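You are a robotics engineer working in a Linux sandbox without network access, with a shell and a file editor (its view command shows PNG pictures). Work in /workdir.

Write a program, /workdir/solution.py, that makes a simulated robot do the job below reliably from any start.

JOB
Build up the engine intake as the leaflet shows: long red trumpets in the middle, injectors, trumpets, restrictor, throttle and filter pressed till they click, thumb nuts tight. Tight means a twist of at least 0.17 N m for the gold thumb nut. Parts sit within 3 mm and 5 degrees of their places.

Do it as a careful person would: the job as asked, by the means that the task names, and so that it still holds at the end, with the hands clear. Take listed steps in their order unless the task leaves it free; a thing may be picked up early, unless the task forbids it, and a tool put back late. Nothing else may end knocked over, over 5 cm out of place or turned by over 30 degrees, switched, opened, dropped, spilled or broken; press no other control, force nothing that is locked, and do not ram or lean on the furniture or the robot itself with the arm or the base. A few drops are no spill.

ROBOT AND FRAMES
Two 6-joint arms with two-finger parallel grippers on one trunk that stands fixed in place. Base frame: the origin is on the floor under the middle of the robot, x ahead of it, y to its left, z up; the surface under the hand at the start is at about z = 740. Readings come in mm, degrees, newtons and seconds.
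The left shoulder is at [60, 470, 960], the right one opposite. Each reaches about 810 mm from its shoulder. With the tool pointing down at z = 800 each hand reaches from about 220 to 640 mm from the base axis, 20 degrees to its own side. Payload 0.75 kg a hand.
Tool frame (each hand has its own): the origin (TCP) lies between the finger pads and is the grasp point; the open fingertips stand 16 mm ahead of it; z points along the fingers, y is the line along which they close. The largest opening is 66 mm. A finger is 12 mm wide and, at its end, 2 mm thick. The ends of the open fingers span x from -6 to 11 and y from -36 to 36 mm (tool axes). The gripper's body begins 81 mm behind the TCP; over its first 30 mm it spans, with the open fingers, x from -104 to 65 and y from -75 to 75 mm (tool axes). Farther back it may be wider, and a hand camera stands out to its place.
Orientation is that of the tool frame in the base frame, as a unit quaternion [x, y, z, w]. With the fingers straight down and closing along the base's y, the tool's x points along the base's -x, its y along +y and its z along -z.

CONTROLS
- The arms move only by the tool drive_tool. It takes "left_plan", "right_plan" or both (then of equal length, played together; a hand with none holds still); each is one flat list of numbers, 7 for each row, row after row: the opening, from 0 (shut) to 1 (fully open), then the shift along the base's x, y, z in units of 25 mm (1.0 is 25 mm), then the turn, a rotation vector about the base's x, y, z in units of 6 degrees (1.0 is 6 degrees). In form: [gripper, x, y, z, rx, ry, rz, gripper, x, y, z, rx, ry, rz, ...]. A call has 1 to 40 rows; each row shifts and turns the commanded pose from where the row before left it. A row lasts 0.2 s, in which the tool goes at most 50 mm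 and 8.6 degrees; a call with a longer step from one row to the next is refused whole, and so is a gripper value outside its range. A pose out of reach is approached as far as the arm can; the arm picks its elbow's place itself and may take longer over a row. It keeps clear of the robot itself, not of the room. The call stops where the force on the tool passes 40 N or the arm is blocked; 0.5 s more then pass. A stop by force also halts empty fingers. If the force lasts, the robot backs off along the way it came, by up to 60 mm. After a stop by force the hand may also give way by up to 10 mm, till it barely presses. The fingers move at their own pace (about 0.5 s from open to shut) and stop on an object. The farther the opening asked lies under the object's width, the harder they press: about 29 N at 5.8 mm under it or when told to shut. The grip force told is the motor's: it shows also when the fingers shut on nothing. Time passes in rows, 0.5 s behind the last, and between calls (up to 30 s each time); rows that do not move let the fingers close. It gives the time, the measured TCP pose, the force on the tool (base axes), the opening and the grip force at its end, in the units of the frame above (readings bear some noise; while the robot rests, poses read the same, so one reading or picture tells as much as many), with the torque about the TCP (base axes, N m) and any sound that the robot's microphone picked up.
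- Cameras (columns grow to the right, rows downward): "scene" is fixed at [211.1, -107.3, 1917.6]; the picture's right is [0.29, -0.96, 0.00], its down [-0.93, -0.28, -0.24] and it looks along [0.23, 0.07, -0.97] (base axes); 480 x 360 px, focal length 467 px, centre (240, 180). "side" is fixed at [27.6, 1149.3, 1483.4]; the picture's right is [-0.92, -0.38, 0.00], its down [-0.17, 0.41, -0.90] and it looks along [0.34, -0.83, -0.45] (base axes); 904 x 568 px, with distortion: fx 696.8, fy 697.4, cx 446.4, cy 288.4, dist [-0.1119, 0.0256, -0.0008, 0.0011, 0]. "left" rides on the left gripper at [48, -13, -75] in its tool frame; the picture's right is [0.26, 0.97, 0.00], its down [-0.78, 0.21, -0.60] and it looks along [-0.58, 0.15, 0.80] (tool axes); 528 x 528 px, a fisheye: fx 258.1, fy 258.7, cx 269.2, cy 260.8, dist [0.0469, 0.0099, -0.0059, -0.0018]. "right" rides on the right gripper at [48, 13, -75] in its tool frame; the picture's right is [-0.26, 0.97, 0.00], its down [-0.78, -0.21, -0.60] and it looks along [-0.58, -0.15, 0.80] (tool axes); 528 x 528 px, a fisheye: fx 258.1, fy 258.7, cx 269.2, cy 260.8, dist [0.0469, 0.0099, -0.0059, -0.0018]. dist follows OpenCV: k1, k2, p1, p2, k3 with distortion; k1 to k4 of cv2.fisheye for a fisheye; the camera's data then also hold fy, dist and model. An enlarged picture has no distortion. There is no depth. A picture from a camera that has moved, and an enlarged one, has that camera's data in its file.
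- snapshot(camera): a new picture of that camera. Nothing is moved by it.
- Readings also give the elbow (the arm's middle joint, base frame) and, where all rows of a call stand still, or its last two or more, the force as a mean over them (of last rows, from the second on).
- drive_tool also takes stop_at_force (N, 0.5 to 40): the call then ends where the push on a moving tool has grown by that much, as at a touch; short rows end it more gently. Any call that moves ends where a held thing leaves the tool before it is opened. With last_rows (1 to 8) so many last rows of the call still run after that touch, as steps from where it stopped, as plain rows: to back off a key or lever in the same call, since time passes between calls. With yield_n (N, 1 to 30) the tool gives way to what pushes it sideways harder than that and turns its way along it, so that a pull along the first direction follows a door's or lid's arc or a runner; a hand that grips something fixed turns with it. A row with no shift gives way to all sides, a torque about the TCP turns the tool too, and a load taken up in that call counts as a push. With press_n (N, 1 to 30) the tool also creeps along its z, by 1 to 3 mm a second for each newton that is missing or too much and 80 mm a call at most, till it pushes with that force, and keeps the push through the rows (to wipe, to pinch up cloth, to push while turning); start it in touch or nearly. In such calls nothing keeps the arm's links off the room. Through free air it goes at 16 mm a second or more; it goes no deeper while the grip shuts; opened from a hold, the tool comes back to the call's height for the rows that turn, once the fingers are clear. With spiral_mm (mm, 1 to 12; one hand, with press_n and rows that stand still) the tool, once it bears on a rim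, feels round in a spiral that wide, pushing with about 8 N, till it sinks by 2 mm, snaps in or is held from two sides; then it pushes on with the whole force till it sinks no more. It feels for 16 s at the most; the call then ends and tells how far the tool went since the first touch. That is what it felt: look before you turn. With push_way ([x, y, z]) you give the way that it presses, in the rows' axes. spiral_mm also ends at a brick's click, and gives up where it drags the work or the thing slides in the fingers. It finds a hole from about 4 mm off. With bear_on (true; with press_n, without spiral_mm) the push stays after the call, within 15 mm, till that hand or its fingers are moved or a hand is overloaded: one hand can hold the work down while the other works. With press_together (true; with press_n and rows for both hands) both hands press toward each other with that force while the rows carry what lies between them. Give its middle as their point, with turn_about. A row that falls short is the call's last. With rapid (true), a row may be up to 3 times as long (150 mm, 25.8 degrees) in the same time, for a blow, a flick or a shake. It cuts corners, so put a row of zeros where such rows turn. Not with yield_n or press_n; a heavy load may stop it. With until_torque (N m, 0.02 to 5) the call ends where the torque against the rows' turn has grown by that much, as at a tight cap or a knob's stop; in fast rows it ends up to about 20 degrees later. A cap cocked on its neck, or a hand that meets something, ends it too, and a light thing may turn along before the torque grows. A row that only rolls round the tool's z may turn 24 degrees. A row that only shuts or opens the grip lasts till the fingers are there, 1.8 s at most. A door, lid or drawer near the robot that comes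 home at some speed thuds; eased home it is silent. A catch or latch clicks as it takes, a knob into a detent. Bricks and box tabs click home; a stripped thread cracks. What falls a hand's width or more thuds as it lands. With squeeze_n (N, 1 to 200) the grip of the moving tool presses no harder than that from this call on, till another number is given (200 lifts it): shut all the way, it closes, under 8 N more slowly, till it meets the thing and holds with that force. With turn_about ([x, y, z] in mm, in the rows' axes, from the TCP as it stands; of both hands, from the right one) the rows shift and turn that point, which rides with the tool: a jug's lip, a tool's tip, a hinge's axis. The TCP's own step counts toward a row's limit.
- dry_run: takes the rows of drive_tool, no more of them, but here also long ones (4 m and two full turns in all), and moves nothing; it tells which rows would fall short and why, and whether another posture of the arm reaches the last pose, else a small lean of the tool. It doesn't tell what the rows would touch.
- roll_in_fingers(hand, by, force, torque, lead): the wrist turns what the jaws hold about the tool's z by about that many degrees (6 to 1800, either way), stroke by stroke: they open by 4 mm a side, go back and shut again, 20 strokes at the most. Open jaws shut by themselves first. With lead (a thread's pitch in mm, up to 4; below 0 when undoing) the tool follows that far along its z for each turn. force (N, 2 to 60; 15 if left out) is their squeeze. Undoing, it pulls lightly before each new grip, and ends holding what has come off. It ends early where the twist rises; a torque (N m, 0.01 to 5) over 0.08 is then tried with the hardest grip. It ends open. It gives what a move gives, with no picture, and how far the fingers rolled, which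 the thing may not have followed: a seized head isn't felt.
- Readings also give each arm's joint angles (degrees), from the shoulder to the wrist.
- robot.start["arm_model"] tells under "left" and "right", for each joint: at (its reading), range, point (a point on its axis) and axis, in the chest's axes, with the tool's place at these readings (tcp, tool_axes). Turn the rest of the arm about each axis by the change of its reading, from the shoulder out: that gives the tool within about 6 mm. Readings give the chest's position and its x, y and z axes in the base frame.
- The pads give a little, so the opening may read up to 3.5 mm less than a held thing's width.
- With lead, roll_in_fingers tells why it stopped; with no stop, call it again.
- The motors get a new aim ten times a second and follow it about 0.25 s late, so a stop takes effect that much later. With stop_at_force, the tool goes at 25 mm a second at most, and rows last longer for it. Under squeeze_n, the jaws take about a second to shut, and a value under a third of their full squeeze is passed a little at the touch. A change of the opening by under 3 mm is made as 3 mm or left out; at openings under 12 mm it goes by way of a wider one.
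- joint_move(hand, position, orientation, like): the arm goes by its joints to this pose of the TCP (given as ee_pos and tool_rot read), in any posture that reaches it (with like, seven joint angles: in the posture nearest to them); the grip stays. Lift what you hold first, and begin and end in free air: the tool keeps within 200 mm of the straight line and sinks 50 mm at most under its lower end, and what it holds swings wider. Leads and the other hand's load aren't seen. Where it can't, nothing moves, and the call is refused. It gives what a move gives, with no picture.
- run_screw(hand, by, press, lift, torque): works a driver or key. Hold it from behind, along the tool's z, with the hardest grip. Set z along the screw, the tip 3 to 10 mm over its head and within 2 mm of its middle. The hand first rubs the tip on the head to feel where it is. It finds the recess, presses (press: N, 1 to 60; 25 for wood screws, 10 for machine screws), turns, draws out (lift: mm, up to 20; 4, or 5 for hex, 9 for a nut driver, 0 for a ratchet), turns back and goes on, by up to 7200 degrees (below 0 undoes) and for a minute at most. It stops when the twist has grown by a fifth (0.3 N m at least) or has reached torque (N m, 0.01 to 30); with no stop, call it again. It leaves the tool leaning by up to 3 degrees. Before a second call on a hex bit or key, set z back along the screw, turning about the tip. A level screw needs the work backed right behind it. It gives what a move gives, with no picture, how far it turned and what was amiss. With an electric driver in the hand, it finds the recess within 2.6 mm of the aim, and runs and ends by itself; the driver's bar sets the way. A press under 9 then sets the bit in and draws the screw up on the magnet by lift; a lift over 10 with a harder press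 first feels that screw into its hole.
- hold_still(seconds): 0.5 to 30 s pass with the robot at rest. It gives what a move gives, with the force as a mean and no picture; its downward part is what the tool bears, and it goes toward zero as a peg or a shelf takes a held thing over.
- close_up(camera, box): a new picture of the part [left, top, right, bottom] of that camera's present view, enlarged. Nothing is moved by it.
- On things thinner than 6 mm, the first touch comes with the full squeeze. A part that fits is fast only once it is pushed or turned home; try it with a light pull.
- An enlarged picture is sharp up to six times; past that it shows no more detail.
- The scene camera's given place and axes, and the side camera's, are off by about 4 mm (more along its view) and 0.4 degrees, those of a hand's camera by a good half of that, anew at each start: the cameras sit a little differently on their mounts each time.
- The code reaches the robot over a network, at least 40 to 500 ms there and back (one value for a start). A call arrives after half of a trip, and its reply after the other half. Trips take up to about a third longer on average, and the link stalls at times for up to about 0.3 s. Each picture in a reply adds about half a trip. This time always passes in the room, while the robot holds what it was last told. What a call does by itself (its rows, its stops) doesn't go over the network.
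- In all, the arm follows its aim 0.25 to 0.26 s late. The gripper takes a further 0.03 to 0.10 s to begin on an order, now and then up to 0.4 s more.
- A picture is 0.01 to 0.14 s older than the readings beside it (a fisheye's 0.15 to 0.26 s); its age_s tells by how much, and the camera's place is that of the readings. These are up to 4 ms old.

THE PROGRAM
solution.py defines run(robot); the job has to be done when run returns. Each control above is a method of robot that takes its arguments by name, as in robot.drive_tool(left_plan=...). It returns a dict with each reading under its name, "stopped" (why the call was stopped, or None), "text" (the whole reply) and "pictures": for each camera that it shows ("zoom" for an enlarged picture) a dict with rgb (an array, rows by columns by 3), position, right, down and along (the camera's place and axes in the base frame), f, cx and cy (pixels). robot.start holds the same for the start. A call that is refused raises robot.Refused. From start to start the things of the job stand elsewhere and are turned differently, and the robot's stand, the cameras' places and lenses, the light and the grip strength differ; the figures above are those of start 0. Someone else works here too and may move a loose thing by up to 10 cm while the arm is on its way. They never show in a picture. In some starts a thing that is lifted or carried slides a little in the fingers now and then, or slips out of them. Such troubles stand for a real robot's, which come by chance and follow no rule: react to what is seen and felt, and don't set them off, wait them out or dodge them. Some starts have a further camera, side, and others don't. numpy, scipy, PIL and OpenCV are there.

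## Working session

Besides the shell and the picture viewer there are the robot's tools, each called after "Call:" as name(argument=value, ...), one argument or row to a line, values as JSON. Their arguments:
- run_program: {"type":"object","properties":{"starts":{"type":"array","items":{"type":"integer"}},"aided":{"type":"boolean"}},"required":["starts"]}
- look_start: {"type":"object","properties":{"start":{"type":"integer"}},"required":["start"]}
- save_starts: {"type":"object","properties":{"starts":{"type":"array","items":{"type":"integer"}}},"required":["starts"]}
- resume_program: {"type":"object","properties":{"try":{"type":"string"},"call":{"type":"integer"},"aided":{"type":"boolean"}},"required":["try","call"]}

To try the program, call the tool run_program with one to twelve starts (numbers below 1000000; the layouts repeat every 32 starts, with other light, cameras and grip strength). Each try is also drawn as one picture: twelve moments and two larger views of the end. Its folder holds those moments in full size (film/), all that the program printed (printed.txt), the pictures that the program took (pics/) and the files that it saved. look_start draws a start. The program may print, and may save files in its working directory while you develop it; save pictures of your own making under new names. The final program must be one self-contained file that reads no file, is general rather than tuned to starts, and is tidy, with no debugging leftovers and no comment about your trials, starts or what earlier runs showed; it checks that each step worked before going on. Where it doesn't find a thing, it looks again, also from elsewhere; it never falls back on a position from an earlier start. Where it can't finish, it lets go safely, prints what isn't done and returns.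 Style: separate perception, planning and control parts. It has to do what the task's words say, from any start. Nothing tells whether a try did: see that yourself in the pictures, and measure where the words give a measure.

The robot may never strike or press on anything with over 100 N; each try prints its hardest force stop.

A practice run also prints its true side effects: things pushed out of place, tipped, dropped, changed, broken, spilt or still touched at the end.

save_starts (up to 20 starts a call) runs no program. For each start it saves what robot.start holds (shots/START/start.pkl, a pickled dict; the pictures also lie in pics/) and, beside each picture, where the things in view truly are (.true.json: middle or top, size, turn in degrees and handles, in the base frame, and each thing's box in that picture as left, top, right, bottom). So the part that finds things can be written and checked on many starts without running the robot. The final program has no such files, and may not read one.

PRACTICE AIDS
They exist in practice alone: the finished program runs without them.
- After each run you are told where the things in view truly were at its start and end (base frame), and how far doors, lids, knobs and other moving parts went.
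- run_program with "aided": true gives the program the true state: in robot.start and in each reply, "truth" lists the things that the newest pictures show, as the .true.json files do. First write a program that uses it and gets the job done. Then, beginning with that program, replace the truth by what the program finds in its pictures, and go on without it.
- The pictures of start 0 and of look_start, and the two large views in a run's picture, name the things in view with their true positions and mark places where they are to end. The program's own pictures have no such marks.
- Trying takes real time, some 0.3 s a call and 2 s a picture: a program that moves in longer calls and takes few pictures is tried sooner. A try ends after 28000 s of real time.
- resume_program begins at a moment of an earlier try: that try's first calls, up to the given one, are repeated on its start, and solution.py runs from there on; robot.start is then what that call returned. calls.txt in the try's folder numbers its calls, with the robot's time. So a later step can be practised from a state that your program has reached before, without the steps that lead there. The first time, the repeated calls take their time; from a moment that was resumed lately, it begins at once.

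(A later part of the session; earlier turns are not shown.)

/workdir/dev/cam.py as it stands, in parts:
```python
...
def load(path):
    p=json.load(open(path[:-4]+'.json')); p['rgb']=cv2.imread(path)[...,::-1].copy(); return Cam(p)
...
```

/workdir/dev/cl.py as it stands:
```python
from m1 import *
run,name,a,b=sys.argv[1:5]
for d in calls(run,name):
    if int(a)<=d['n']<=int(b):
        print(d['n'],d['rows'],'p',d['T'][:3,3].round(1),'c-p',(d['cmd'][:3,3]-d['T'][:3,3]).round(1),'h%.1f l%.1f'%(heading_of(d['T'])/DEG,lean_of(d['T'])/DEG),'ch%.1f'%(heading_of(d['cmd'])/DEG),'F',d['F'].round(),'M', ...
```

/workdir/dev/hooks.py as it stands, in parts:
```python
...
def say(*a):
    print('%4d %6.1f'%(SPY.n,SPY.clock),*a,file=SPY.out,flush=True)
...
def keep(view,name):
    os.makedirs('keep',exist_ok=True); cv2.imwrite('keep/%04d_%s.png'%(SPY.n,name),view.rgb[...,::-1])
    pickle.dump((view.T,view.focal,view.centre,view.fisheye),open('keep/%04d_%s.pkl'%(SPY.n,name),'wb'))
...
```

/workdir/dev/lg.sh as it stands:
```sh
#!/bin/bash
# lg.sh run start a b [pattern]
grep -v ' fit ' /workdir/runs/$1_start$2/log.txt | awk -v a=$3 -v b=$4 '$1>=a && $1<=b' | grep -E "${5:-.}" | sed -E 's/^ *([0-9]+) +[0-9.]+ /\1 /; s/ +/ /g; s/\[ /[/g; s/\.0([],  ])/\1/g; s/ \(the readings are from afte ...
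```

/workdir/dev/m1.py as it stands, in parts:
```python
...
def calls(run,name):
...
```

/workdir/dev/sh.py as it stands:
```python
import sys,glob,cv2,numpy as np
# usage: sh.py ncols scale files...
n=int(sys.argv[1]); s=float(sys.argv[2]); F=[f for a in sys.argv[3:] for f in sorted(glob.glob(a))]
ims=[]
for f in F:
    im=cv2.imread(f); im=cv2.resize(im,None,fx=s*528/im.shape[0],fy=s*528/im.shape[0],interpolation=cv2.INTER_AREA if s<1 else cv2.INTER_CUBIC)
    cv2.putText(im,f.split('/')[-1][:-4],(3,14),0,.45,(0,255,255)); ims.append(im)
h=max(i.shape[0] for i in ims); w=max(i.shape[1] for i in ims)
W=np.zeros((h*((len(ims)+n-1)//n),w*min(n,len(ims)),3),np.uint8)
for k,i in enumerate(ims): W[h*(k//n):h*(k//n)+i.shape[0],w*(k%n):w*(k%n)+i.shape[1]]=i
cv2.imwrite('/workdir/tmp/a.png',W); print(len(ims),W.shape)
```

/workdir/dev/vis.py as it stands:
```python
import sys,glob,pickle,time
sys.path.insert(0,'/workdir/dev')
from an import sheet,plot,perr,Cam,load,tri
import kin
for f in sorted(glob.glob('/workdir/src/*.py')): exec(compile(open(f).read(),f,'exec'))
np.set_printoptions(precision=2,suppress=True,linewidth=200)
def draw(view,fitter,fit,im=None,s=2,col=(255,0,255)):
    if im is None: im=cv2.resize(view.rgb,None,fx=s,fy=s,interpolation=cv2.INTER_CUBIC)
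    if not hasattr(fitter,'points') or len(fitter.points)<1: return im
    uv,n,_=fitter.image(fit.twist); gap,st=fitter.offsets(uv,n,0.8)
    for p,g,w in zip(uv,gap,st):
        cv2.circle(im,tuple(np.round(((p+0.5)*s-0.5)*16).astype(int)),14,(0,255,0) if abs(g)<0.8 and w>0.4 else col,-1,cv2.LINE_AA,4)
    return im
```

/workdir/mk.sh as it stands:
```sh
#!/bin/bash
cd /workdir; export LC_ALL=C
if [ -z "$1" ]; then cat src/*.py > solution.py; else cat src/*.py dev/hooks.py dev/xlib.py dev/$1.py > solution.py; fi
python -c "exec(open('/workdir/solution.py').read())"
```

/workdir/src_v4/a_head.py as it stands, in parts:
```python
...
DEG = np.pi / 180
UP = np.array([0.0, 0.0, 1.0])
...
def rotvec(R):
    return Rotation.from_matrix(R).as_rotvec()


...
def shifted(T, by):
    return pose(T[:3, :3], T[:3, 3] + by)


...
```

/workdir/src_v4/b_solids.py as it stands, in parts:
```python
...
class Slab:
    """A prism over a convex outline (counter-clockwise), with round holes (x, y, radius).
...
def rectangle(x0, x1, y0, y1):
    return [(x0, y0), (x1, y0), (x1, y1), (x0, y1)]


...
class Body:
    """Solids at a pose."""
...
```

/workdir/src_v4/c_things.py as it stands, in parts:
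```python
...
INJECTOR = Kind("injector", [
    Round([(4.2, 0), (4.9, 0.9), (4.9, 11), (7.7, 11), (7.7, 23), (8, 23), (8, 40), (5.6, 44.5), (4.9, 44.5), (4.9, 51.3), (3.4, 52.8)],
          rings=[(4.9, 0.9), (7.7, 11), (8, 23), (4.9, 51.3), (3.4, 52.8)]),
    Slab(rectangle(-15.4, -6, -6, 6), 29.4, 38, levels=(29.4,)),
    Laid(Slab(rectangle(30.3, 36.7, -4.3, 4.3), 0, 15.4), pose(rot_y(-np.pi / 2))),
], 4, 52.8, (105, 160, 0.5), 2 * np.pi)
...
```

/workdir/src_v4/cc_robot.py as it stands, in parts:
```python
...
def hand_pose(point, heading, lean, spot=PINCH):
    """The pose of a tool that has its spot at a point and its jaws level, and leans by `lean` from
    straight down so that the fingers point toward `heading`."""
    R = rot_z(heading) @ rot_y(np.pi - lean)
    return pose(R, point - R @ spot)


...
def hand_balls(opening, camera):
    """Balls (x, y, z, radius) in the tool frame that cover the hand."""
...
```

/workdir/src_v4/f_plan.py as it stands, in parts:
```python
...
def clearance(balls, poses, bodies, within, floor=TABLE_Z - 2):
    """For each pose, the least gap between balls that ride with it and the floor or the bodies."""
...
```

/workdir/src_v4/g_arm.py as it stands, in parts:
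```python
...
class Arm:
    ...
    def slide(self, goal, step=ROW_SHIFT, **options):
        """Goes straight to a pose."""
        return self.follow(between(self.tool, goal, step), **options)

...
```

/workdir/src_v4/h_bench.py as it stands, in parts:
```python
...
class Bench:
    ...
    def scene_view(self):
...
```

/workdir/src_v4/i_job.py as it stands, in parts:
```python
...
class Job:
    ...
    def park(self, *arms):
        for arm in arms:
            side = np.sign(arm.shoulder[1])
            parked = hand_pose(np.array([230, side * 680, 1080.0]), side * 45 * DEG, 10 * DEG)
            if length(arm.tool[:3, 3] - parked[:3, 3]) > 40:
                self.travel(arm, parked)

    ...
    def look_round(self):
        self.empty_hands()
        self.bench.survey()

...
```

View /workdir/tmp/a.png

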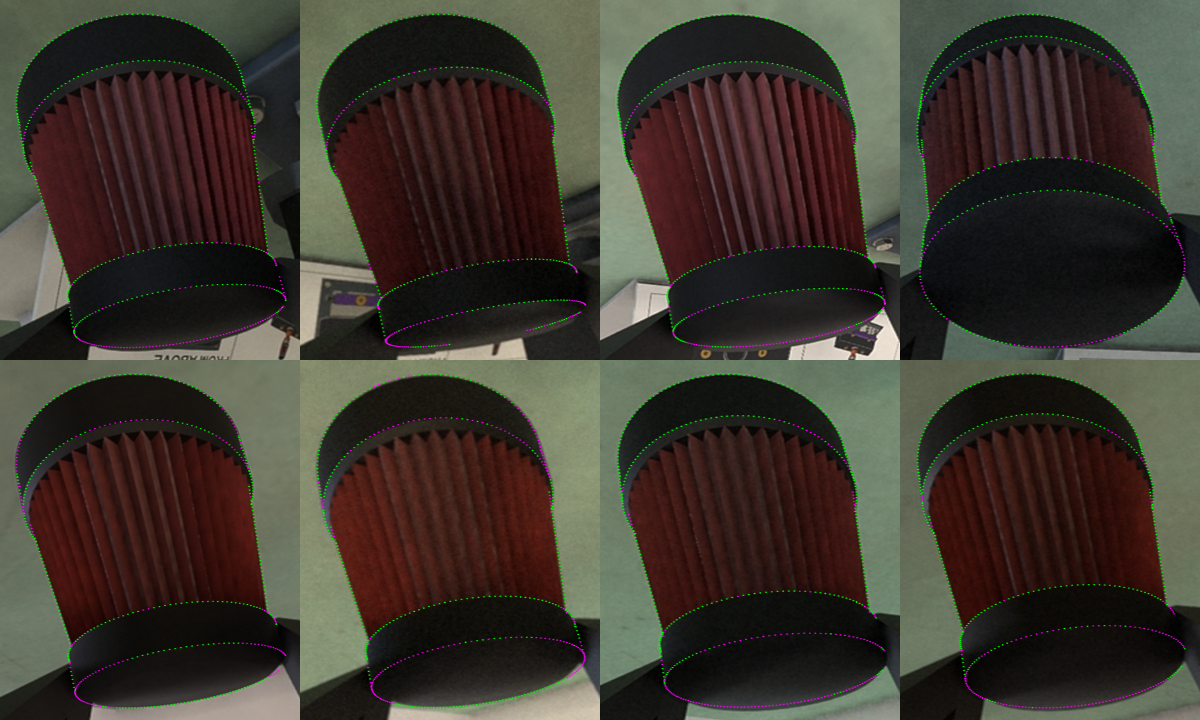

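```bash
cd /workdir && dev/lg.sh 027 11 505 570; grep -E "fit" runs/027_start11/log.txt | awk '$1>=505 && $1<=570' | cut -c1-130; cd dev; python cl.py 027_start11 left 523 537 | cut -c1-200; cd ..; python dev/sh.py 4 0.6 'runs/027_start11/fits/05[12]*nut.jpg' 'runs/027_start11/fits/054*nut.jpg'
```

```text
508 stroke True [-0.07 1.8 z0.5 o21.6] [0.24 4.2 z-0.4 o21.2] [0.09 9.4 z-1.9 o19.4]
509 SEEN thumb nut 0.78 [-1. 0.3 0.2 0. -0.1 0. ] y55 T [427, -55] z[818, 831] yaw -47 tilt 0
510 ===== thumb nut [-78. 70. 78.]
510 PLAN 1.2 left lean 20 pick -107 place -67 [273. 142.] [418. 83. 818.]
513 MISHAP the thumb nut is not where it was
523 SURVEY {'injec': 0, 'fuel ': 0, 'rack': 1, 'plenu': 1, 'short': 2, 'long ': 2, 'restr': 1, 'thumb': 3, 'air f': 1, 'throt': 1, 'pilla': 0}
523 ===== thumb nut [-78. 70. 78.]
523 PLAN 1.1 left lean 10 pick -68 place -67 [216. 86.] [418. 83. 818.]
533 UNSETTLED [-66. 24. 112. 1. 35. -1.]
535 MISHAP the fingers missed the thumb nut
545 SURVEY {'injec': 0, 'fuel ': 0, 'rack': 1, 'plenu': 1, 'short': 2, 'long ': 2, 'restr': 1, 'thumb': 3, 'air f': 1, 'throt': 1, 'pilla': 0}
545 ===== thumb nut [-78. 70. 78.]
545 PLAN 1.1 left lean 10 pick -68 place -67 [216. 86.] [418. 83. 818.]
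555 UNSETTLED [-67. 24. 112. 0. 35. -1.]
557 MISHAP the fingers missed the thumb nut
567 SURVEY {'injec': 0, 'fuel ': 0, 'rack': 1, 'plenu': 1, 'short': 2, 'long ': 2, 'restr': 1, 'thumb': 3, 'air f': 1, 'throt': 1, 'pilla': 0}
567 ===== thumb nut [-78. 70. 78.]
567 PLAN 1.1 left lean 10 pick -68 place -67 [216. 86.] [418. 83. 818.]
 509 1099.3   fit thumb_nut sup 0.78 n 222 [-0.31 -0.04  0.21  0.07 -0.08 -0.84] 0.3s
 513 1116.3   fit thumb_nut sup 0.02 n 223 [-3.08  0.14 -0.    0.   -0.   -0.04] 0.4s
 525 1146.2   fit thumb_nut sup 0.87 n 220 [-1.16  0.71  0.9  -0.01 -0.05  0.88] 0.4s
 547 1187.9   fit thumb_nut sup 0.87 n 220 [-1.12  0.64  0.58 -0.   -0.04  0.87] 0.4s
 569 1229.7   fit thumb_nut sup 0.87 n 220 [-0.98  0.9   0.66 -0.   -0.04  0.88] 0.3s
524 28 p [ 167.9 -380.6 -157.7] c-p [ 1.4 -2.1 -0.2] h-66.4 l9.2 ch-66.3 F [-1.  4.  3.] M [-0.07  0.01  0.01] 34.4 
526 5 p [ 167.6 -380.5 -162.6] c-p [ -0.8  -1.4 -32.8] h-65.8 l9.0 ch-65.8 F [-1.  0.  4.] M [0.24 0.16 0.04] 34.4 
527 3 p [ 167.5 -380.4 -162.8] c-p [ -2.9  -0.7 -68.1] h-65.8 l9.0 ch-66.0 F [0. 1. 4.] M [0.21 0.14 0.04] 34.4 
528 3 p [ 167.5 -380.3 -162.9] c-p [  -4.8   -0.1 -103.3] h-66.0 l8.9 ch-66.2 F [0. 1. 3.] M [0.27 0.1  0.06] 34.4 
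529 3 p [ 167.4 -380.2 -163.1] c-p [  -6.7    0.3 -138.3] h-66.0 l8.9 ch-66.2 F [0. 1. 3.] M [0.23 0.12 0.02] 34.4 
530 3 p [ 167.4 -380.  -163.2] c-p [  -8.7    0.5 -173.2] h-66.0 l8.9 ch-66.3 F [-1.  0.  4.] M [0.18 0.13 0.03] 34.4 
531 3 p [ 167.3 -379.9 -163.3] c-p [ -10.7    0.6 -208. ] h-66.0 l8.9 ch-66.3 F [-2. -0.  4.] M [0.2  0.1  0.04] 34.4 
532 3 p [ 167.3 -379.8 -163.5] c-p [ -12.6    0.6 -242.6] h-66.0 l8.9 ch-66.3 F [-1.  1.  3.] M [0.18 0.09 0.02] 34.4 
533 3 p [ 167.2 -380.1 -163.6] c-p [ -14.4    0.8 -277.2] h-66.0 l9.0 ch-66.4 F [ 2. -3.  3.] M [ 0.3   0.06 -0.02] 34.4 
534 1 p [ 166.8 -380.1 -164. ] c-p [ -14.     0.8 -276.8] h-65.8 l9.0 ch-66.4 F [-1.  4.  1.] M [-0.29 -0.17 -0.02] 0.0 
535 1 p [ 166.4 -380.3 -164.4] c-p [ -13.6    1.  -276.4] h-65.9 l9.1 ch-66.4 F [ 1. -3.  3.] M [ 0.32  0.08 -0.03] 35.0 
536 32 p [178.8 209.  130.5] c-p [ -15.2    3.  -276.8] h48.0 l9.0 ch48.0 F [4. 5. 5.] M [-0.01  0.15  0.01] 35.0 
3 (317, 951, 3)
```

View /workdir/tmp/a.png

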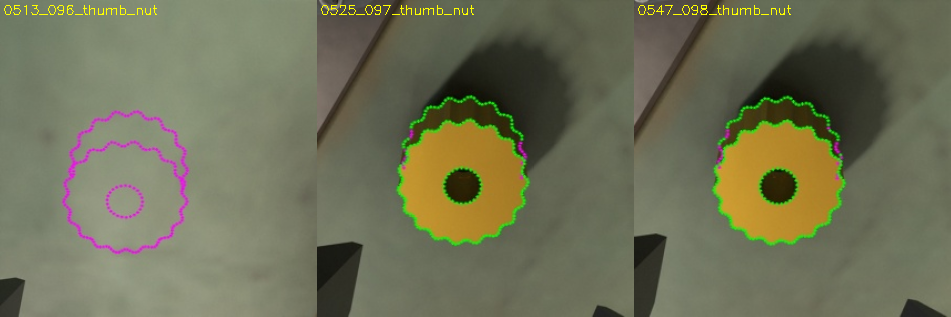

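```bash
cd /workdir && python - <<'EOF'
import pickle
L=pickle.load(open('runs/027_start11/calls.pkl','rb'))
for n,name,kw,r in L:
    if n in (526,527): print(n,name,[l for l in r['text'].split('\n') if not l.startswith('right')],[k for k in r if not k.startswith(('left','right'))])
import numpy as np
s=pickle.load(open('shots/11/start.pkl','rb')); print(s.keys()); print(s['arm_model']['left'])
EOF
ls shots/11/pics
```

```text
526 drive_tool ['clock: 1148.5', 'left_ee_pos: [227.6, 89.5, 797.4]', 'left_tool_rot: [0.542, 0.837, -0.04, 0.068]', 'left_force: [-0.6, 0.4, 3.6]', 'left_moment: [0.24, 0.16, 0.04]', 'left_opening: 34.4', 'left_grip_force: 0.0', 'left_joint angles: [66.5, 23.9, 0.0, 112.0, -0.9, 35.2, 1.2]', 'left_elbow: [129.9, 309.2, 1209.9]', "left hand out of reach, approached as far as the arm can: row 1 (row 1: the arm would meet the robot's body; short by 8.0 mm and 1.0 degrees)", "left joints allow a turn about the tool's z of: [170.0, -170.0]", 'chest position: [-0.0, -0.1, 960.0]', 'chest axes: [[1.0, 0.0, 0.0], [0.0, 1.0, 0.0], [0.0, 0.0, 1.0]]'] ['stopped', 'text', 'clock', 'chest position', 'chest axes', 'truth']
527 drive_tool ['clock: 1149.8', 'left_ee_pos: [227.5, 89.6, 797.2]', 'left_tool_rot: [0.542, 0.837, -0.04, 0.068]', 'left_force: [0.5, 0.7, 3.7]', 'left_moment: [0.21, 0.14, 0.04]', 'left_opening: 34.4', 'left_grip_force: 0.1', 'left_joint angles: [66.5, 23.9, 0.0, 112.0, -0.9, 35.2, 1.2]', 'left_elbow: [129.9, 309.2, 1209.9]', "left hand out of reach, approached as far as the arm can: row 1 (row 1: the arm would meet the robot's body; short by 36.0 mm and 0.0 degrees)", "left joints allow a turn about the tool's z of: [170.0, -170.0]", 'chest position: [-0.0, -0.1, 960.0]', 'chest axes: [[1.0, 0.0, 0.0], [0.0, 1.0, 0.0], [0.0, 0.0, 1.0]]']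 ['stopped', 'text', 'clock', 'chest position', 'chest axes', 'truth']
dict_keys(['stopped', 'text', 'clock', 'left_ee_pos', 'left_tool_rot', 'left_force', 'left_moment', 'left_opening', 'left_grip_force', 'left_joint angles', 'left_elbow', 'right_ee_pos', 'right_tool_rot', 'right_force', 'right_moment', 'right_opening', 'right_grip_force', 'right_joint angles', 'right_elbow', 'chest position', 'chest axes', 'pictures', 'arm_model'])
{'at': [49.7, 4.12, 0.0, 75.57, 0.07, 101.14, 49.51], 'range': [[-175.0, 175.0], [-104.0, 70.0], [0.0, 0.0], [2.0, 178.0], [-175.0, 175.0], [-105.0, 126.0], [-175.0, 175.0]], 'point': [[60.0, 470.0, -48.0], [60.0, 470.0, 0.0], [60.0, 470.0, 0.0], [112.3, 408.3, 295.0], [239.6, 258.2, 330.8], [303.3, 183.2, 348.7], [302.2, 184.3, 243.9]], 'axis': [[0.0, 0.0, -1.0], [0.7626, 0.6468, 0.0], [0.0, 0.0, 0.0], [0.7626, 0.6468, 0.0], [-0.6364, 0.7503, -0.179], [0.7628, 0.6467, -0.0012], [0.0103, -0.0103, 0.9999]], 'slides': [False, False, False, False, False, False, False], 'tcp': [301.3, 185.2, 148.9], 'tool_axes': [[-1.0, 0.0027, 0.0095], [0.0028, 0.9999, 0.0102], [-0.0095, 0.0103, -0.9999]]}
000_left.json
000_left.png
000_left.true.json
000_right.json
000_right.png
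000_right.true.json
000_scene.json
000_scene.png
000_scene.true.json
000_side.json
000_side.png
000_side.true.json
```

View /workdir/start0/pics/000_side.png

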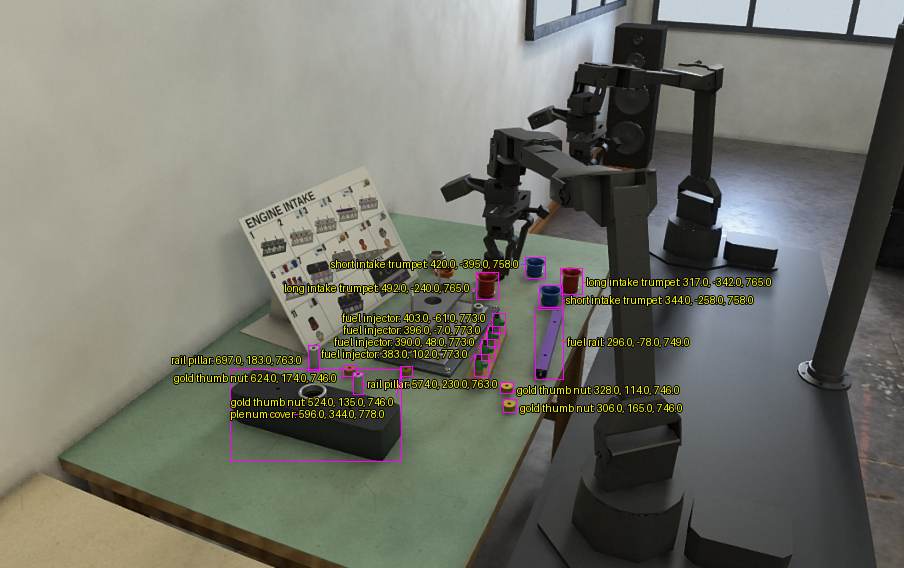

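```bash
cd /workdir && cat > dev/x11.py <<'EOF'
def main(robot):
    job=Job(robot); out=[]; arm=job.arms[0]; job.park(job.arms[1])
    arm.slide(hand_pose(np.array([400,250,1000.]),-30*DEG,15*DEG))
    def probe(T):
        A=arm.read_pose; B=shifted(T,(1020-T[2,3])*UP); rows=[]
        for P,Q in ((A,B),(B,T)): rows+=[1,*(Q[:3,3]-P[:3,3])/25,*rotvec(Q[:3,:3]@P[:3,:3].T)/(6*DEG)]
        t=robot._r.dry_run(left_plan=[float(v) for v in rows])['text']
        return t
    first=True
    for y,z,h,l in [(90,751,h,l) for h in (-110,-90,-66,-45,-20,0) for l in (10,30,50)]+[(90,z,-66,10) for z in (780,810,840,870)]+[(y,751,h,15) for y,h in ((250,-50),(350,-30),(470,0),(560,25))]:
        lo,hi=150,360
        for _ in range(6):
            x=(lo+hi)/2; t=probe(hand_pose(np.array([x,y,z],float),h*DEG,l*DEG))
            if first: say(t); first=False
            if 'short' in t and 'row' in t and ('meet' in t or 'reach' in t and 'short by' in t): lo=x; why=t
            else: hi=x
        out.append((y,z,h,l,hi)); say(y,z,h,l,hi,[w for w in why.split('\n') if 'short' in w][0][:200])
    pickle.dump(out,open('probe.pkl','wb'))
EOF
./mk.sh x11
```

```text
(no output)
```

Call:
run_program(
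  starts=[0],
)

```text
start 0: the program ran to its end; ended at 64 s after 158 calls; force stops 0; side effects: none; picture: runs/028_start0/film.png
truly, at the start (base frame, mm): rail pillar middle [574.0, 230.0, 763.0], turned -113.0 degrees; rail pillar middle [697.0, 183.0, 763.0], turned -118.0 degrees; fuel rail middle [296.0, -78.0, 749.0], turned -83.0 degrees; plenum cover middle [596.0, 344.0, 778.0], turned 1.0 degrees; fuel injector middle [383.0, 102.0, 773.0], turned -83.0 degrees; fuel injector middle [390.0, 48.0, 773.0], turned -83.0 degrees; fuel injector middle [396.0, -7.0, 773.0], turned -83.0 degrees; fuel injector middle [403.0, -61.0, 773.0], turned -83.0 degrees; gold thumb nut middle [328.0, 114.0, 746.0], turned -94.0 degrees; gold thumb nut middle [306.0, 165.0, 746.0], turned -103.0 degrees; short intake trumpet middle [344.0, -258.0, 758.0], turned -93.0 degrees; long intake trumpet middle [317.0, -342.0, 765.0], turned -124.0 degrees; long intake trumpet middle [492.0, -240.0, 765.0], turned -101.0 degrees; short intake trumpet middle [420.0, -395.0, 758.0], turned -108.0 degrees; gold thumb nut middle [524.0, 135.0, 746.0], turned -76.0 degrees; gold thumb nut middle [624.0, 174.0, 746.0], turned -63.0 degrees
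truly, at the end (base frame, mm): rail pillar middle [574.0, 230.0, 763.0], turned -113.0 degrees; rail pillar middle [697.0, 183.0, 763.0], turned -118.0 degrees; fuel rail middle [296.0, -78.0, 749.0], turned -83.0 degrees; plenum cover middle [596.0, 344.0, 778.0], turned 1.0 degrees; fuel injector middle [383.0, 102.0, 773.0], turned -83.0 degrees; fuel injector middle [390.0, 48.0, 773.0], turned -83.0 degrees; fuel injector middle [396.0, -7.0, 773.0], turned -83.0 degrees; fuel injector middle [403.0, -61.0, 773.0], turned -83.0 degrees; gold thumb nut middle [328.0, 114.0, 746.0], turned -94.0 degrees; gold thumb nut middle [306.0, 165.0, 746.0], turned -103.0 degrees; short intake trumpet middle [344.0, -258.0, 758.0], turned -93.0 degrees; long intake trumpet middle [317.0, -342.0, 765.0], turned -124.0 degrees; long intake trumpet middle [492.0, -240.0, 765.0], turned -101.0 degrees; short intake trumpet middle [420.0, -395.0, 758.0], turned -108.0 degrees; gold thumb nut middle [524.0, 135.0, 746.0], turned -76.0 degrees; gold thumb nut middle [624.0, 174.0, 746.0], turned -63.0 degrees
real 32s
```

```bash
cd /workdir && cut -c13-220 runs/028_start0/log.txt | grep -v "^ *!" | cut -c1-170 | head -50
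```

```text
every row is in reach
90 751 -110 10 241.875 left hand would fall short: row 2 (row 2: the arm would meet the robot's body; short by 9.0 mm and 0.0 degrees; another posture of the arm reaches 
90 751 -110 30 232.03125 left hand would fall short: row 2 (row 2: the arm would meet the robot's body; short by 28.0 mm and 0.0 degrees; no clear posture reaches the las
90 751 -110 50 232.03125 left hand would fall short: row 2 (row 2: the arm would meet the robot's body; short by 12.0 mm and 0.0 degrees; no clear posture reaches the las
90 751 -90 10 238.59375 left hand would fall short: row 2 (row 2: the arm would meet the robot's body; short by 26.0 mm and 0.0 degrees; no clear posture reaches the last
90 751 -90 30 255.0 left hand would fall short: row 2 (row 2: the arm would meet the robot's body; short by 5.0 mm and 0.0 degrees; no clear posture reaches the last pose
90 751 -90 50 255.0 left hand would fall short: row 2 (row 2: the arm would meet the robot's body; short by 30.0 mm and 0.0 degrees; no clear posture reaches the last pos
90 751 -66 10 248.4375 left hand would fall short: row 2 (row 2: the arm would meet the robot's body; short by 23.0 mm and 0.0 degrees; no clear posture reaches the last 
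90 751 -66 30 271.40625 left hand would fall short: row 2 (row 2: the arm would meet the robot's body; short by 4.0 mm and 0.0 degrees; no clear posture reaches the last 
90 751 -66 50 284.53125 left hand would fall short: row 2 (row 2: the arm would meet the robot's body; short by 19.0 mm and 0.0 degrees; no clear posture reaches the last
90 751 -45 10 245.15625 left hand would fall short: row 2 (row 2: the arm would meet the robot's body; short by 27.0 mm and 0.0 degrees; no clear posture reaches the last
90 751 -45 30 271.40625 left hand would fall short: row 2 (row 2: the arm would meet the robot's body; short by 9.0 mm and 0.0 degrees; no clear posture reaches the last 
90 751 -45 50 297.65625 left hand would fall short: row 2 (row 2: the arm would meet the robot's body; short by 19.0 mm and 0.0 degrees; no clear posture reaches the last
90 751 -20 10 248.4375 left hand would fall short: row 2 (row 2: the arm would meet the robot's body; short by 5.0 mm and 0.0 degrees; no clear posture reaches the last p
90 751 -20 30 277.96875 left hand would fall short: row 2 (row 2: the arm would meet the robot's body; short by 30.0 mm and 0.0 degrees; no clear posture reaches the last
90 751 -20 50 317.34375 left hand would fall short: row 2 (row 2: the arm would meet the robot's body; short by 4.0 mm and 0.0 degrees; another posture of the arm reaches
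90 751 0 10 251.71875 left hand would fall short: row 2 (row 2: the arm would meet the robot's body; short by 4.0 mm and 0.0 degrees; no clear posture reaches the last po
90 751 0 30 281.25 left hand would fall short: row 2 (row 2: the arm would meet the robot's body; short by 28.0 mm and 0.0 degrees; no clear posture reaches the last pose
90 751 0 50 330.46875 left hand would fall short: row 2 (row 2: the arm would meet the robot's body; short by 4.0 mm and 0.0 degrees; another posture of the arm reaches t
90 780 -66 10 241.875 left hand would fall short: row 2 (row 2: the arm would meet the robot's body; short by 6.0 mm and 0.0 degrees; no clear posture reaches the last po
90 810 -66 10 225.46875 left hand would fall short: row 2 (row 2: the arm would meet the robot's body; short by 6.0 mm and 0.0 degrees; no clear posture reaches the last 
90 840 -66 10 153.28125 left hand would fall short: row 2 (row 2: the arm would meet the robot's body; short by 6.0 mm and 0.0 degrees; no clear posture reaches the last 
90 870 -66 10 153.28125 left hand would fall short: row 2 (row 2: the arm would meet the robot's body; short by 6.0 mm and 0.0 degrees; no clear posture reaches the last 
250 751 -50 15 251.71875 left hand would fall short: row 2 (row 2: the arm would meet the robot's body; short by 27.0 mm and 0.0 degrees; no clear posture reaches the las
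350 751 -30 15 258.28125 left hand would fall short: row 2 (row 2: the arm would meet the robot's body; short by 7.0 mm and 0.0 degrees; no clear posture reaches the last
470 751 0 15 264.84375 left hand would fall short: row 2 (row 2: the arm would meet the robot's body; short by 7.0 mm and 0.0 degrees; no clear posture reaches the last p
560 751 25 15 251.71875 left hand would fall short: row 2 (row 2: the arm would meet the robot's body; short by 8.0 mm and 0.0 degrees; no clear posture reaches the last 
```

```bash
cd /workdir/dev && cat > dk.py <<'EOF'
from vis import *
out=pickle.load(open('../runs/028_start0/probe.pkl','rb'))
balls=hand_balls(66,np.array([48,-13,-75.]))
for xm,zt in [(x,z) for x in (150,160,170,180) for z in (820,835,850,870)]:
    deck=Body([Slab(rectangle(-300,xm,-700,700),600,zt)],np.eye(4)); res=[]
    for y,z,h,l,x in out:
        if x<160: continue
        T=hand_pose(np.array([x,y,z],float),h*DEG,l*DEG)
        res.append(clearance(balls,[shifted(T,k*UP) for k in range(0,200,10)],[deck],60.0,0).min())
    print(xm,zt,np.round(res).astype(int),'sd %.1f'%np.std(res))
EOF
python dk.py | sort -k1,1n | awk '{print}' | cut -c1-150
```

```text
150 820 [28 25 29 19 27 25 24 27 28 26 24 31 20 25 32 24 28 35 28 26 24 25 29 28] sd 3.4
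150 835 [21 20 29 11 25 25 16 25 28 19 22 31 18 25 21 22 28 24 25 18 18 25 28 27] sd 4.7
150 850 [18 20 29  9 25 25 15 25 28 18 22 22 18 25 11 22 28 14 18 11 17 25 28 27] sd 5.9
150 870 [18 20 29  9 25 25 15 25 28 18 22  8 18 25 -5 22 28 -3  9  9 17 25 28 27] sd 9.5
160 820 [20 16 19 13 17 15 17 17 18 18 15 21 11 15 27 15 18 30 18 17 17 16 19 18] sd 3.8
160 835 [12 10 19  2 15 15  7 15 18 10 12 21  8 15 14 12 18 17 15  9  8 15 18 17] sd 4.5
160 850 [ 8 10 19 -1 15 15  5 15 18  8 12 14  8 15  3 12 18  7 12  1  7 15 18 17] sd 5.6
160 870 [ 8 10 19 -1 15 15  5 15 18  8 12  0  8 15 -9 12 18 -8 -1 -1  7 15 18 17] sd 8.3
170 820 [10  7  9  8  8  5 11  8  8  9  6 11  3  5 24  6  8 25  8  9 10  6  9  8] sd 5.0
170 835 [ 3  0  9 -5  5  5 -1  5  8  1  2 11 -2  5 10  2  8 12  5  1 -1  5  8  7] sd 4.2
170 850 [ -2   0   9 -11   5   5  -5   5   8  -2   2   6  -2   5  -4   2   8  -1   5  -7  -3   5   8   7] sd 5.4
170 870 [ -2   0   9 -11   5   5  -5   5   8  -2   2  -6  -2   5 -15   2   8 -10 -10 -11  -3   5   8   7] sd 7.1
180 820 [ 0 -3 -1 -2  0 -5  1  0 -2  1 -1  1 -2 -5 17  0 -2 21 -2  1  2 -3  0 -1] sd 5.8
180 835 [ -2  -9  -1  -6  -5  -5  -5  -5  -2  -5  -8   1 -12  -5   7  -8  -2   8  -5  -7  -7  -5  -2  -3] sd 4.3
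180 850 [-12 -10  -1 -21  -5  -5 -15  -5  -2 -12  -8  -2 -12  -5  -8  -8  -2  -6  -5 -13 -13  -5  -2  -3] sd 5.0
180 870 [-12 -10  -1 -21  -5  -5 -15  -5  -2 -12  -8 -12 -12  -5 -24  -8  -2 -20 -12 -19 -13  -5  -2  -3] sd 6.6
```

```bash
cd /workdir && grep -H "MISHAP" runs/02[0-7]_start*/log.txt | sed -E 's/runs\///; s/\/log.txt//; s/ +/ /g' | grep -v -E "no .* was found|no hand can|fingers missed the thumb" | cut -c1-110; grep -H "thud" runs/02[0-7]_start*/log.txt | sed -E 's/runs\///; s/\/log.txt//; s/ +/ /g' | cut -c1-120
```

```text
020_start0: 824 1663.0 MISHAP the short trumpet didn't click
020_start0: 854 1717.6 MISHAP the short trumpet didn't click
020_start0: 884 1771.8 MISHAP the short trumpet didn't click
020_start0: 984 1939.6 MISHAP the long trumpet didn't click
020_start0:1008 1984.5 MISHAP the long trumpet didn't click
020_start0:1034 2031.5 MISHAP the long trumpet didn't click
020_start0:1060 2078.8 MISHAP the long trumpet didn't click
020_start0:1162 2261.1 MISHAP the short trumpet didn't click
020_start0:1186 2304.4 MISHAP the short trumpet isn't in its place
020_start1: 134 263.8 MISHAP the injector doesn't go in
025_start0: 784 1533.1 MISHAP the short trumpet lies askew in the fingers
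025_start0:1336 2593.2 MISHAP the thumb nut is not where it was
025_start0:1877 3621.7 MISHAP a nut didn't get tight
025_start0:2082 4013.2 MISHAP the restrictor didn't click
025_start0:2106 4059.8 MISHAP the restrictor didn't click
025_start1: 527 833.8 MISHAP the thumb nut is not where it was
025_start1:1535 2458.8 MISHAP the restrictor didn't click
025_start1:1655 2624.7 MISHAP the air filter isn't in its place
025_start2: 586 1225.4 MISHAP the thumb nut doesn't go in
025_start2:1040 2164.3 MISHAP the long trumpet didn't click
025_start2:1064 2217.7 MISHAP the long trumpet didn't click
025_start2:1089 2273.3 MISHAP the long trumpet didn't click
025_start2:1117 2332.9 MISHAP the long trumpet didn't click
025_start2:1143 2389.6 MISHAP the long trumpet didn't click
025_start2:1173 2451.8 MISHAP the long trumpet didn't click
025_start3:1574 2807.3 MISHAP the restrictor didn't click
025_start3:1608 2864.1 MISHAP the throttle has left the fingers
025_start3:1665 2957.5 MISHAP the throttle didn't click
025_start3:1692 3001.2 MISHAP the throttle didn't click
025_start3:1718 3043.2 MISHAP the throttle didn't click
025_start3:1744 3086.3 MISHAP the throttle didn't click
025_start3:1770 3129.5 MISHAP the throttle didn't click
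025_start6: 879 1401.3 MISHAP the long trumpet is not where it was
025_start6: 969 1540.8 MISHAP the plenum cover has left the fingers
025_start6:1824 2890.4 MISHAP the throttle didn't click
025_start6:1848 2928.3 MISHAP the throttle didn't click
026_start1: 309 485.7 MISHAP the throttle isn't in its place
026_start3: 310 547.8 MISHAP the throttle is turned askew
026_start3: 382 681.4 MISHAP the throttle is turned askew
026_start3: 457 819.5 MISHAP the throttle is turned askew
026_start3: 481 860.2 MISHAP the throttle isn't in its place
026_start7: 125 254.4 MISHAP the plenum cover is not where it was
026_start7: 265 514.4 MISHAP the throttle isn't in its place
027_start11: 513 1116.3 MISHAP the thumb nut is not where it was
027_start2: 685 1509.5 MISHAP the short trumpet is not where it was
027_start3:1441 2555.4 MISHAP the restrictor is not where it was
027_start7:1606 2866.4 MISHAP the air filter is not where it was
026_start7: 262 512.4 ! {'squeeze_n': 200} ['heard: thud']
027_start7:1603 2854.5 ! {} ['heard: thud, thud, thud']
```

```bash
cd /workdir && dev/lg.sh 027 12 40 135 "=====|PLAN|MISHAP|SURVEY"; cat dev/p1.py; ls tmp/lay*.pkl; python - <<'EOF'
import json,glob
for s in range(16):
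    d=json.load(open('/workdir/shots/%d/pics/000_scene.true.json'%s))
    d=d['things'] if isinstance(d,dict) else d
    inj=[t['centre'][:2] for t in d if 'injector' in t['name']]
    print(s,inj)
EOF
```

```text
41 ===== injector [-78. -105. 15.5]
41 PLAN 3.1 right lean 45 pick 13 place 6 [442. -9.] [522. -90. 755.]
69 ===== injector [-78. 105. 15.5]
69 PLAN 3.6 left lean 45 pick 1 place -6 [428. 100.] [523. 120. 755.]
100 ===== injector [-78. -35. 15.5]
100 PLAN 5.2 left lean 45 pick 1 place -6 [435. 45.] [523. -20. 755.]
122 ===== injector [-78. 35. 15.5]
122 PLAN inf
122 MISHAP no hand can bring the injector to its place
132 SURVEY {'injec': 1, 'fuel ': 1, 'rack': 1, 'plenu': 1, 'short': 2, 'long ': 2, 'restr': 1, 'thumb': 4, 'air f': 1, 'throt': 1, 'pilla': 2}
132 ===== injector [-78. 35. 15.5]
132 PLAN inf
132 MISHAP no hand can bring the injector to its place
from fl import *
class FakeArm:
    def __init__(s,name):
        s.name=name; sd=1 if name=='left' else -1; s.shoulder=np.array([60,470.*sd,960]); s.mount=pose(p=(48,-13*sd,-75)); s.calibration=Calibration(s.shoulder,s.mount)
arms=[FakeArm('left'),FakeArm('right')]
def layout(i):
    things=[Thing(KINDS[n.replace(' ','_')],T) for n,T in pickle.load(open(f'/workdir/tmp/lay{i}.pkl','rb'))]
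    rack=next(t for t in things if t.kind is RACK)
    things+=[Thing(INJECTOR,rack.T@pose(p=(0,y,RACK_FLOOR_Z))) for y in RACK_SLOTS_Y]
    return things
if __name__=='__main__':
  for i in map(int,sys.argv[1:]):
    things=layout(i); jig=things[0]; table=Slab(rectangle(250,1000,-700,700),-1000,3000); out=[]; t0=time.time()
    for name,seats in LEAFLET_STEPS:
        loose=[t for t in things if t.kind in [s.kind for s in seats] and t.seat is None]; my=np.mean([t.T[1,3] for t in loose])
        o=name[:4]+':'
        for seat in sorted(seats,key=lambda s:-abs((jig.T@s.T)[1,3]-my)):
            for k in range(3):
                m=Planner(arms,things,table).next_move([t for t in things if t.kind is seat.kind and t.seat is None],jig.T@seat.T,seat.depth+12)
                if m.arm is None: o+=' FAIL'; break
                m.thing.T=m.goal; done=m.goal[2,3]>TABLE_Z+5
                o+=' %s%d/%.0f%s'%(m.arm.name[0].upper(),round(lean_of(m.pick)/DEG),m.cost,'' if done else '>')
                if done: m.thing.seat=seat; break
        out.append(o)
    print(i,jig.T[:2,3].round(),' | '.join(out),'%.0fs'%(time.time()-t0))
tmp/lay0.pkl
tmp/lay1.pkl
tmp/lay10.pkl
tmp/lay11.pkl
tmp/lay2.pkl
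tmp/lay3.pkl
tmp/lay4.pkl
tmp/lay5.pkl
tmp/lay6.pkl
tmp/lay7.pkl
tmp/lay8.pkl
tmp/lay9.pkl
0 [[383.0, 102.0], [390.0, 48.0], [396.0, -7.0], [403.0, -61.0]]
1 [[347.0, 135.0], [346.0, 80.0], [345.0, 25.0], [344.0, -30.0]]
2 [[400.0, 47.0], [385.0, -6.0], [370.0, -58.0], [354.0, -111.0]]
3 [[348.0, 48.0], [351.0, -7.0], [353.0, -62.0], [356.0, -117.0]]
4 [[382.0, 77.0], [379.0, 22.0], [376.0, -33.0], [374.0, -88.0]]
5 [[405.0, 108.0], [403.0, 53.0], [400.0, -2.0], [398.0, -57.0]]
6 [[405.0, 171.0], [397.0, 117.0], [389.0, 62.0], [381.0, 8.0]]
7 [[392.0, 212.0], [392.0, 157.0], [393.0, 102.0], [393.0, 47.0]]
8 [[328.0, 112.0], [333.0, 58.0], [337.0, 3.0], [342.0, -52.0]]
9 [[356.0, 65.0], [371.0, 12.0], [386.0, -41.0], [401.0, -94.0]]
10 [[363.0, 85.0], [358.0, 30.0], [352.0, -25.0], [346.0, -79.0]]
11 [[338.0, 146.0], [340.0, 91.0], [343.0, 36.0], [345.0, -19.0]]
12 [[428.0, 98.0], [435.0, 44.0], [442.0, -11.0], [450.0, -65.0]]
13 [[364.0, 117.0], [370.0, 63.0], [377.0, 8.0], [383.0, -46.0]]
14 [[411.0, 143.0], [409.0, 88.0], [407.0, 33.0], [405.0, -22.0]]
15 [[368.0, 100.0], [368.0, 45.0], [369.0, -10.0], [369.0, -65.0]]
```

```bash
cd /workdir && cat > dev/x12.py <<'EOF'
def main(robot):
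    job=Job(robot); job.look_round()
    pickle.dump([(t.kind.name,t.T) for t in job.bench.things if t.kind is not INJECTOR],open('lay.pkl','wb'))
    pickle.dump(job.bench.table.outline,open('table.pkl','wb'))
    v=job.bench.scene_view(); keep(v,'plan')
EOF
./mk.sh x12
```

```text
(no output)
```

Call:
run_program(
  starts=[12,13,14,15],
)

```text
start 12: the program ran to its end; ended at 23 s after 20 calls; force stops 0; side effects: none; picture: runs/029_start12/film.png
truly, at the start (base frame, mm): rail pillar middle [580.0, 179.0, 763.0], turned -110.0 degrees; rail pillar middle [668.0, 251.0, 763.0], turned -113.0 degrees; fuel rail middle [362.0, -73.0, 749.0], turned -87.0 degrees; plenum cover middle [595.0, 346.0, 778.0], turned 9.0 degrees; fuel injector middle [428.0, 98.0, 773.0], turned -82.0 degrees; fuel injector middle [435.0, 44.0, 773.0], turned -82.0 degrees; fuel injector middle [442.0, -11.0, 773.0], turned -82.0 degrees; fuel injector middle [450.0, -65.0, 773.0], turned -82.0 degrees; gold thumb nut middle [354.0, 162.0, 746.0], turned -123.0 degrees; gold thumb nut middle [476.0, 197.0, 746.0], turned -100.0 degrees; short intake trumpet middle [482.0, -206.0, 758.0], turned -88.0 degrees; long intake trumpet middle [379.0, -272.0, 765.0], turned -123.0 degrees; long intake trumpet middle [560.0, -209.0, 765.0], turned -109.0 degrees; short intake trumpet middle [461.0, -401.0, 758.0], turned -96.0 degrees; gold thumb nut middle [413.0, 177.0, 746.0], turned -55.0 degrees; gold thumb nut middle [525.0, 187.0, 746.0], turned -127.0 degrees
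truly, at the end (base frame, mm): rail pillar middle [580.0, 179.0, 763.0], turned -110.0 degrees; rail pillar middle [668.0, 251.0, 763.0], turned -113.0 degrees; fuel rail middle [362.0, -73.0, 749.0], turned -87.0 degrees; plenum cover middle [595.0, 346.0, 778.0], turned 9.0 degrees; fuel injector middle [428.0, 98.0, 773.0], turned -82.0 degrees; fuel injector middle [435.0, 44.0, 773.0], turned -82.0 degrees; fuel injector middle [442.0, -11.0, 773.0], turned -82.0 degrees; fuel injector middle [450.0, -65.0, 773.0], turned -82.0 degrees; gold thumb nut middle [354.0, 162.0, 746.0], turned -123.0 degrees; gold thumb nut middle [476.0, 197.0, 746.0], turned -100.0 degrees; short intake trumpet middle [482.0, -206.0, 758.0], turned -88.0 degrees; long intake trumpet middle [379.0, -272.0, 765.0], turned -123.0 degrees; long intake trumpet middle [560.0, -209.0, 765.0], turned -109.0 degrees; short intake trumpet middle [461.0, -401.0, 758.0], turned -96.0 degrees; gold thumb nut middle [413.0, 177.0, 746.0], turned -55.0 degrees; gold thumb nut middle [525.0, 187.0, 746.0], turned -127.0 degrees
real 33s

start 13: the program ran to its end; ended at 29 s after 18 calls; force stops 0; side effects: none; picture: runs/029_start13/film.png
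truly, at the start (base frame, mm): rail pillar middle [622.0, 209.0, 763.0], turned -71.0 degrees; rail pillar middle [531.0, 241.0, 763.0], turned -109.0 degrees; fuel rail middle [291.0, 75.0, 749.0], turned -88.0 degrees; plenum cover middle [510.0, 424.0, 778.0], turned 20.0 degrees; fuel injector middle [364.0, 117.0, 773.0], turned -83.0 degrees; fuel injector middle [370.0, 63.0, 773.0], turned -83.0 degrees; fuel injector middle [377.0, 8.0, 773.0], turned -83.0 degrees; fuel injector middle [383.0, -46.0, 773.0], turned -83.0 degrees; gold thumb nut middle [314.0, 251.0, 746.0], turned -92.0 degrees; gold thumb nut middle [355.0, 300.0, 746.0], turned -85.0 degrees; short intake trumpet middle [399.0, -152.0, 758.0], turned -124.0 degrees; long intake trumpet middle [394.0, -261.0, 765.0], turned -87.0 degrees; long intake trumpet middle [506.0, -120.0, 765.0], turned -102.0 degrees; short intake trumpet middle [409.0, -361.0, 758.0], turned -103.0 degrees; gold thumb nut middle [412.0, 184.0, 746.0], turned -97.0 degrees; gold thumb nut middle [627.0, 264.0, 746.0], turned -80.0 degrees
truly, at the end (base frame, mm): rail pillar middle [622.0, 209.0, 763.0], turned -71.0 degrees; rail pillar middle [531.0, 241.0, 763.0], turned -109.0 degrees; fuel rail middle [291.0, 75.0, 749.0], turned -88.0 degrees; plenum cover middle [510.0, 424.0, 778.0], turned 20.0 degrees; fuel injector middle [364.0, 117.0, 773.0], turned -83.0 degrees; fuel injector middle [370.0, 63.0, 773.0], turned -83.0 degrees; fuel injector middle [377.0, 8.0, 773.0], turned -83.0 degrees; fuel injector middle [383.0, -46.0, 773.0], turned -83.0 degrees; gold thumb nut middle [314.0, 251.0, 746.0], turned -92.0 degrees; gold thumb nut middle [355.0, 300.0, 746.0], turned -85.0 degrees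; short intake trumpet middle [399.0, -152.0, 758.0], turned -124.0 degrees; long intake trumpet middle [394.0, -261.0, 765.0], turned -87.0 degrees; long intake trumpet middle [506.0, -120.0, 765.0], turned -102.0 degrees; short intake trumpet middle [409.0, -361.0, 758.0], turned -103.0 degrees; gold thumb nut middle [412.0, 184.0, 746.0], turned -97.0 degrees; gold thumb nut middle [627.0, 264.0, 746.0], turned -80.0 degrees
real 37s

start 14: the program ran to its end; ended at 28 s after 18 calls; force stops 0; side effects: none; picture: runs/029_start14/film.png
truly, at the start (base frame, mm): rail pillar middle [555.0, 252.0, 763.0], turned -60.0 degrees; rail pillar middle [608.0, 233.0, 763.0], turned -64.0 degrees; fuel rail middle [311.0, 110.0, 749.0], turned -101.0 degrees; plenum cover middle [601.0, 408.0, 778.0], turned -19.0 degrees; fuel injector middle [411.0, 143.0, 773.0], turned -92.0 degrees; fuel injector middle [409.0, 88.0, 773.0], turned -92.0 degrees; fuel injector middle [407.0, 33.0, 773.0], turned -92.0 degrees; fuel injector middle [405.0, -22.0, 773.0], turned -92.0 degrees; gold thumb nut middle [473.0, 229.0, 746.0], turned -101.0 degrees; gold thumb nut middle [379.0, 273.0, 746.0], turned -77.0 degrees; short intake trumpet middle [394.0, -134.0, 758.0], turned -117.0 degrees; long intake trumpet middle [345.0, -265.0, 765.0], turned -94.0 degrees; long intake trumpet middle [498.0, -155.0, 765.0], turned -112.0 degrees; short intake trumpet middle [481.0, -357.0, 758.0], turned -97.0 degrees; gold thumb nut middle [415.0, 211.0, 746.0], turned -107.0 degrees; gold thumb nut middle [635.0, 287.0, 746.0], turned -118.0 degrees
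truly, at the end (base frame, mm): rail pillar middle [555.0, 252.0, 763.0], turned -60.0 degrees; rail pillar middle [608.0, 233.0, 763.0], turned -64.0 degrees; fuel rail middle [311.0, 110.0, 749.0], turned -101.0 degrees; plenum cover middle [601.0, 408.0, 778.0], turned -19.0 degrees; fuel injector middle [411.0, 143.0, 773.0], turned -92.0 degrees; fuel injector middle [409.0, 88.0, 773.0], turned -92.0 degrees; fuel injector middle [407.0, 33.0, 773.0], turned -92.0 degrees; fuel injector middle [405.0, -22.0, 773.0], turned -92.0 degrees; gold thumb nut middle [473.0, 229.0, 746.0], turned -101.0 degrees; gold thumb nut middle [379.0, 273.0, 746.0], turned -77.0 degrees; short intake trumpet middle [394.0, -134.0, 758.0], turned -117.0 degrees; long intake trumpet middle [345.0, -265.0, 765.0], turned -94.0 degrees; long intake trumpet middle [498.0, -155.0, 765.0], turned -112.0 degrees; short intake trumpet middle [481.0, -357.0, 758.0], turned -97.0 degrees; gold thumb nut middle [415.0, 211.0, 746.0], turned -107.0 degrees; gold thumb nut middle [635.0, 287.0, 746.0], turned -118.0 degrees
real 36s

start 15: the program ran to its end; ended at 32 s after 20 calls; force stops 0; side effects: none; picture: runs/029_start15/film.png
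truly, at the start (base frame, mm): rail pillar middle [486.0, 151.0, 763.0], turned -91.0 degrees; rail pillar middle [605.0, 175.0, 763.0], turned -72.0 degrees; fuel rail middle [299.0, -53.0, 749.0], turned -83.0 degrees; plenum cover middle [593.0, 287.0, 778.0], turned -11.0 degrees; fuel injector middle [368.0, 100.0, 773.0], turned -89.0 degrees; fuel injector middle [368.0, 45.0, 773.0], turned -89.0 degrees; fuel injector middle [369.0, -10.0, 773.0], turned -89.0 degrees; fuel injector middle [369.0, -65.0, 773.0], turned -89.0 degrees; gold thumb nut middle [288.0, 128.0, 746.0], turned -108.0 degrees; gold thumb nut middle [376.0, 210.0, 746.0], turned -95.0 degrees; short intake trumpet middle [400.0, -183.0, 758.0], turned -115.0 degrees; long intake trumpet middle [311.0, -342.0, 765.0], turned -128.0 degrees; long intake trumpet middle [529.0, -217.0, 765.0], turned -101.0 degrees; short intake trumpet middle [436.0, -425.0, 758.0], turned -99.0 degrees; gold thumb nut middle [555.0, 190.0, 746.0], turned -91.0 degrees; gold thumb nut middle [421.0, 179.0, 746.0], turned -79.0 degrees
truly, at the end (base frame, mm): rail pillar middle [486.0, 151.0, 763.0], turned -91.0 degrees; rail pillar middle [605.0, 175.0, 763.0], turned -72.0 degrees; fuel rail middle [299.0, -53.0, 749.0], turned -83.0 degrees; plenum cover middle [593.0, 287.0, 778.0], turned -11.0 degrees; fuel injector middle [368.0, 100.0, 773.0], turned -89.0 degrees; fuel injector middle [368.0, 45.0, 773.0], turned -89.0 degrees; fuel injector middle [369.0, -10.0, 773.0], turned -89.0 degrees; fuel injector middle [369.0, -65.0, 773.0], turned -89.0 degrees; gold thumb nut middle [288.0, 128.0, 746.0], turned -108.0 degrees; gold thumb nut middle [376.0, 210.0, 746.0], turned -95.0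 degrees; short intake trumpet middle [400.0, -183.0, 758.0], turned -115.0 degrees; long intake trumpet middle [311.0, -342.0, 765.0], turned -128.0 degrees; long intake trumpet middle [529.0, -217.0, 765.0], turned -101.0 degrees; short intake trumpet middle [436.0, -425.0, 758.0], turned -99.0 degrees; gold thumb nut middle [555.0, 190.0, 746.0], turned -91.0 degrees; gold thumb nut middle [421.0, 179.0, 746.0], turned -79.0 degrees
real 36s
```

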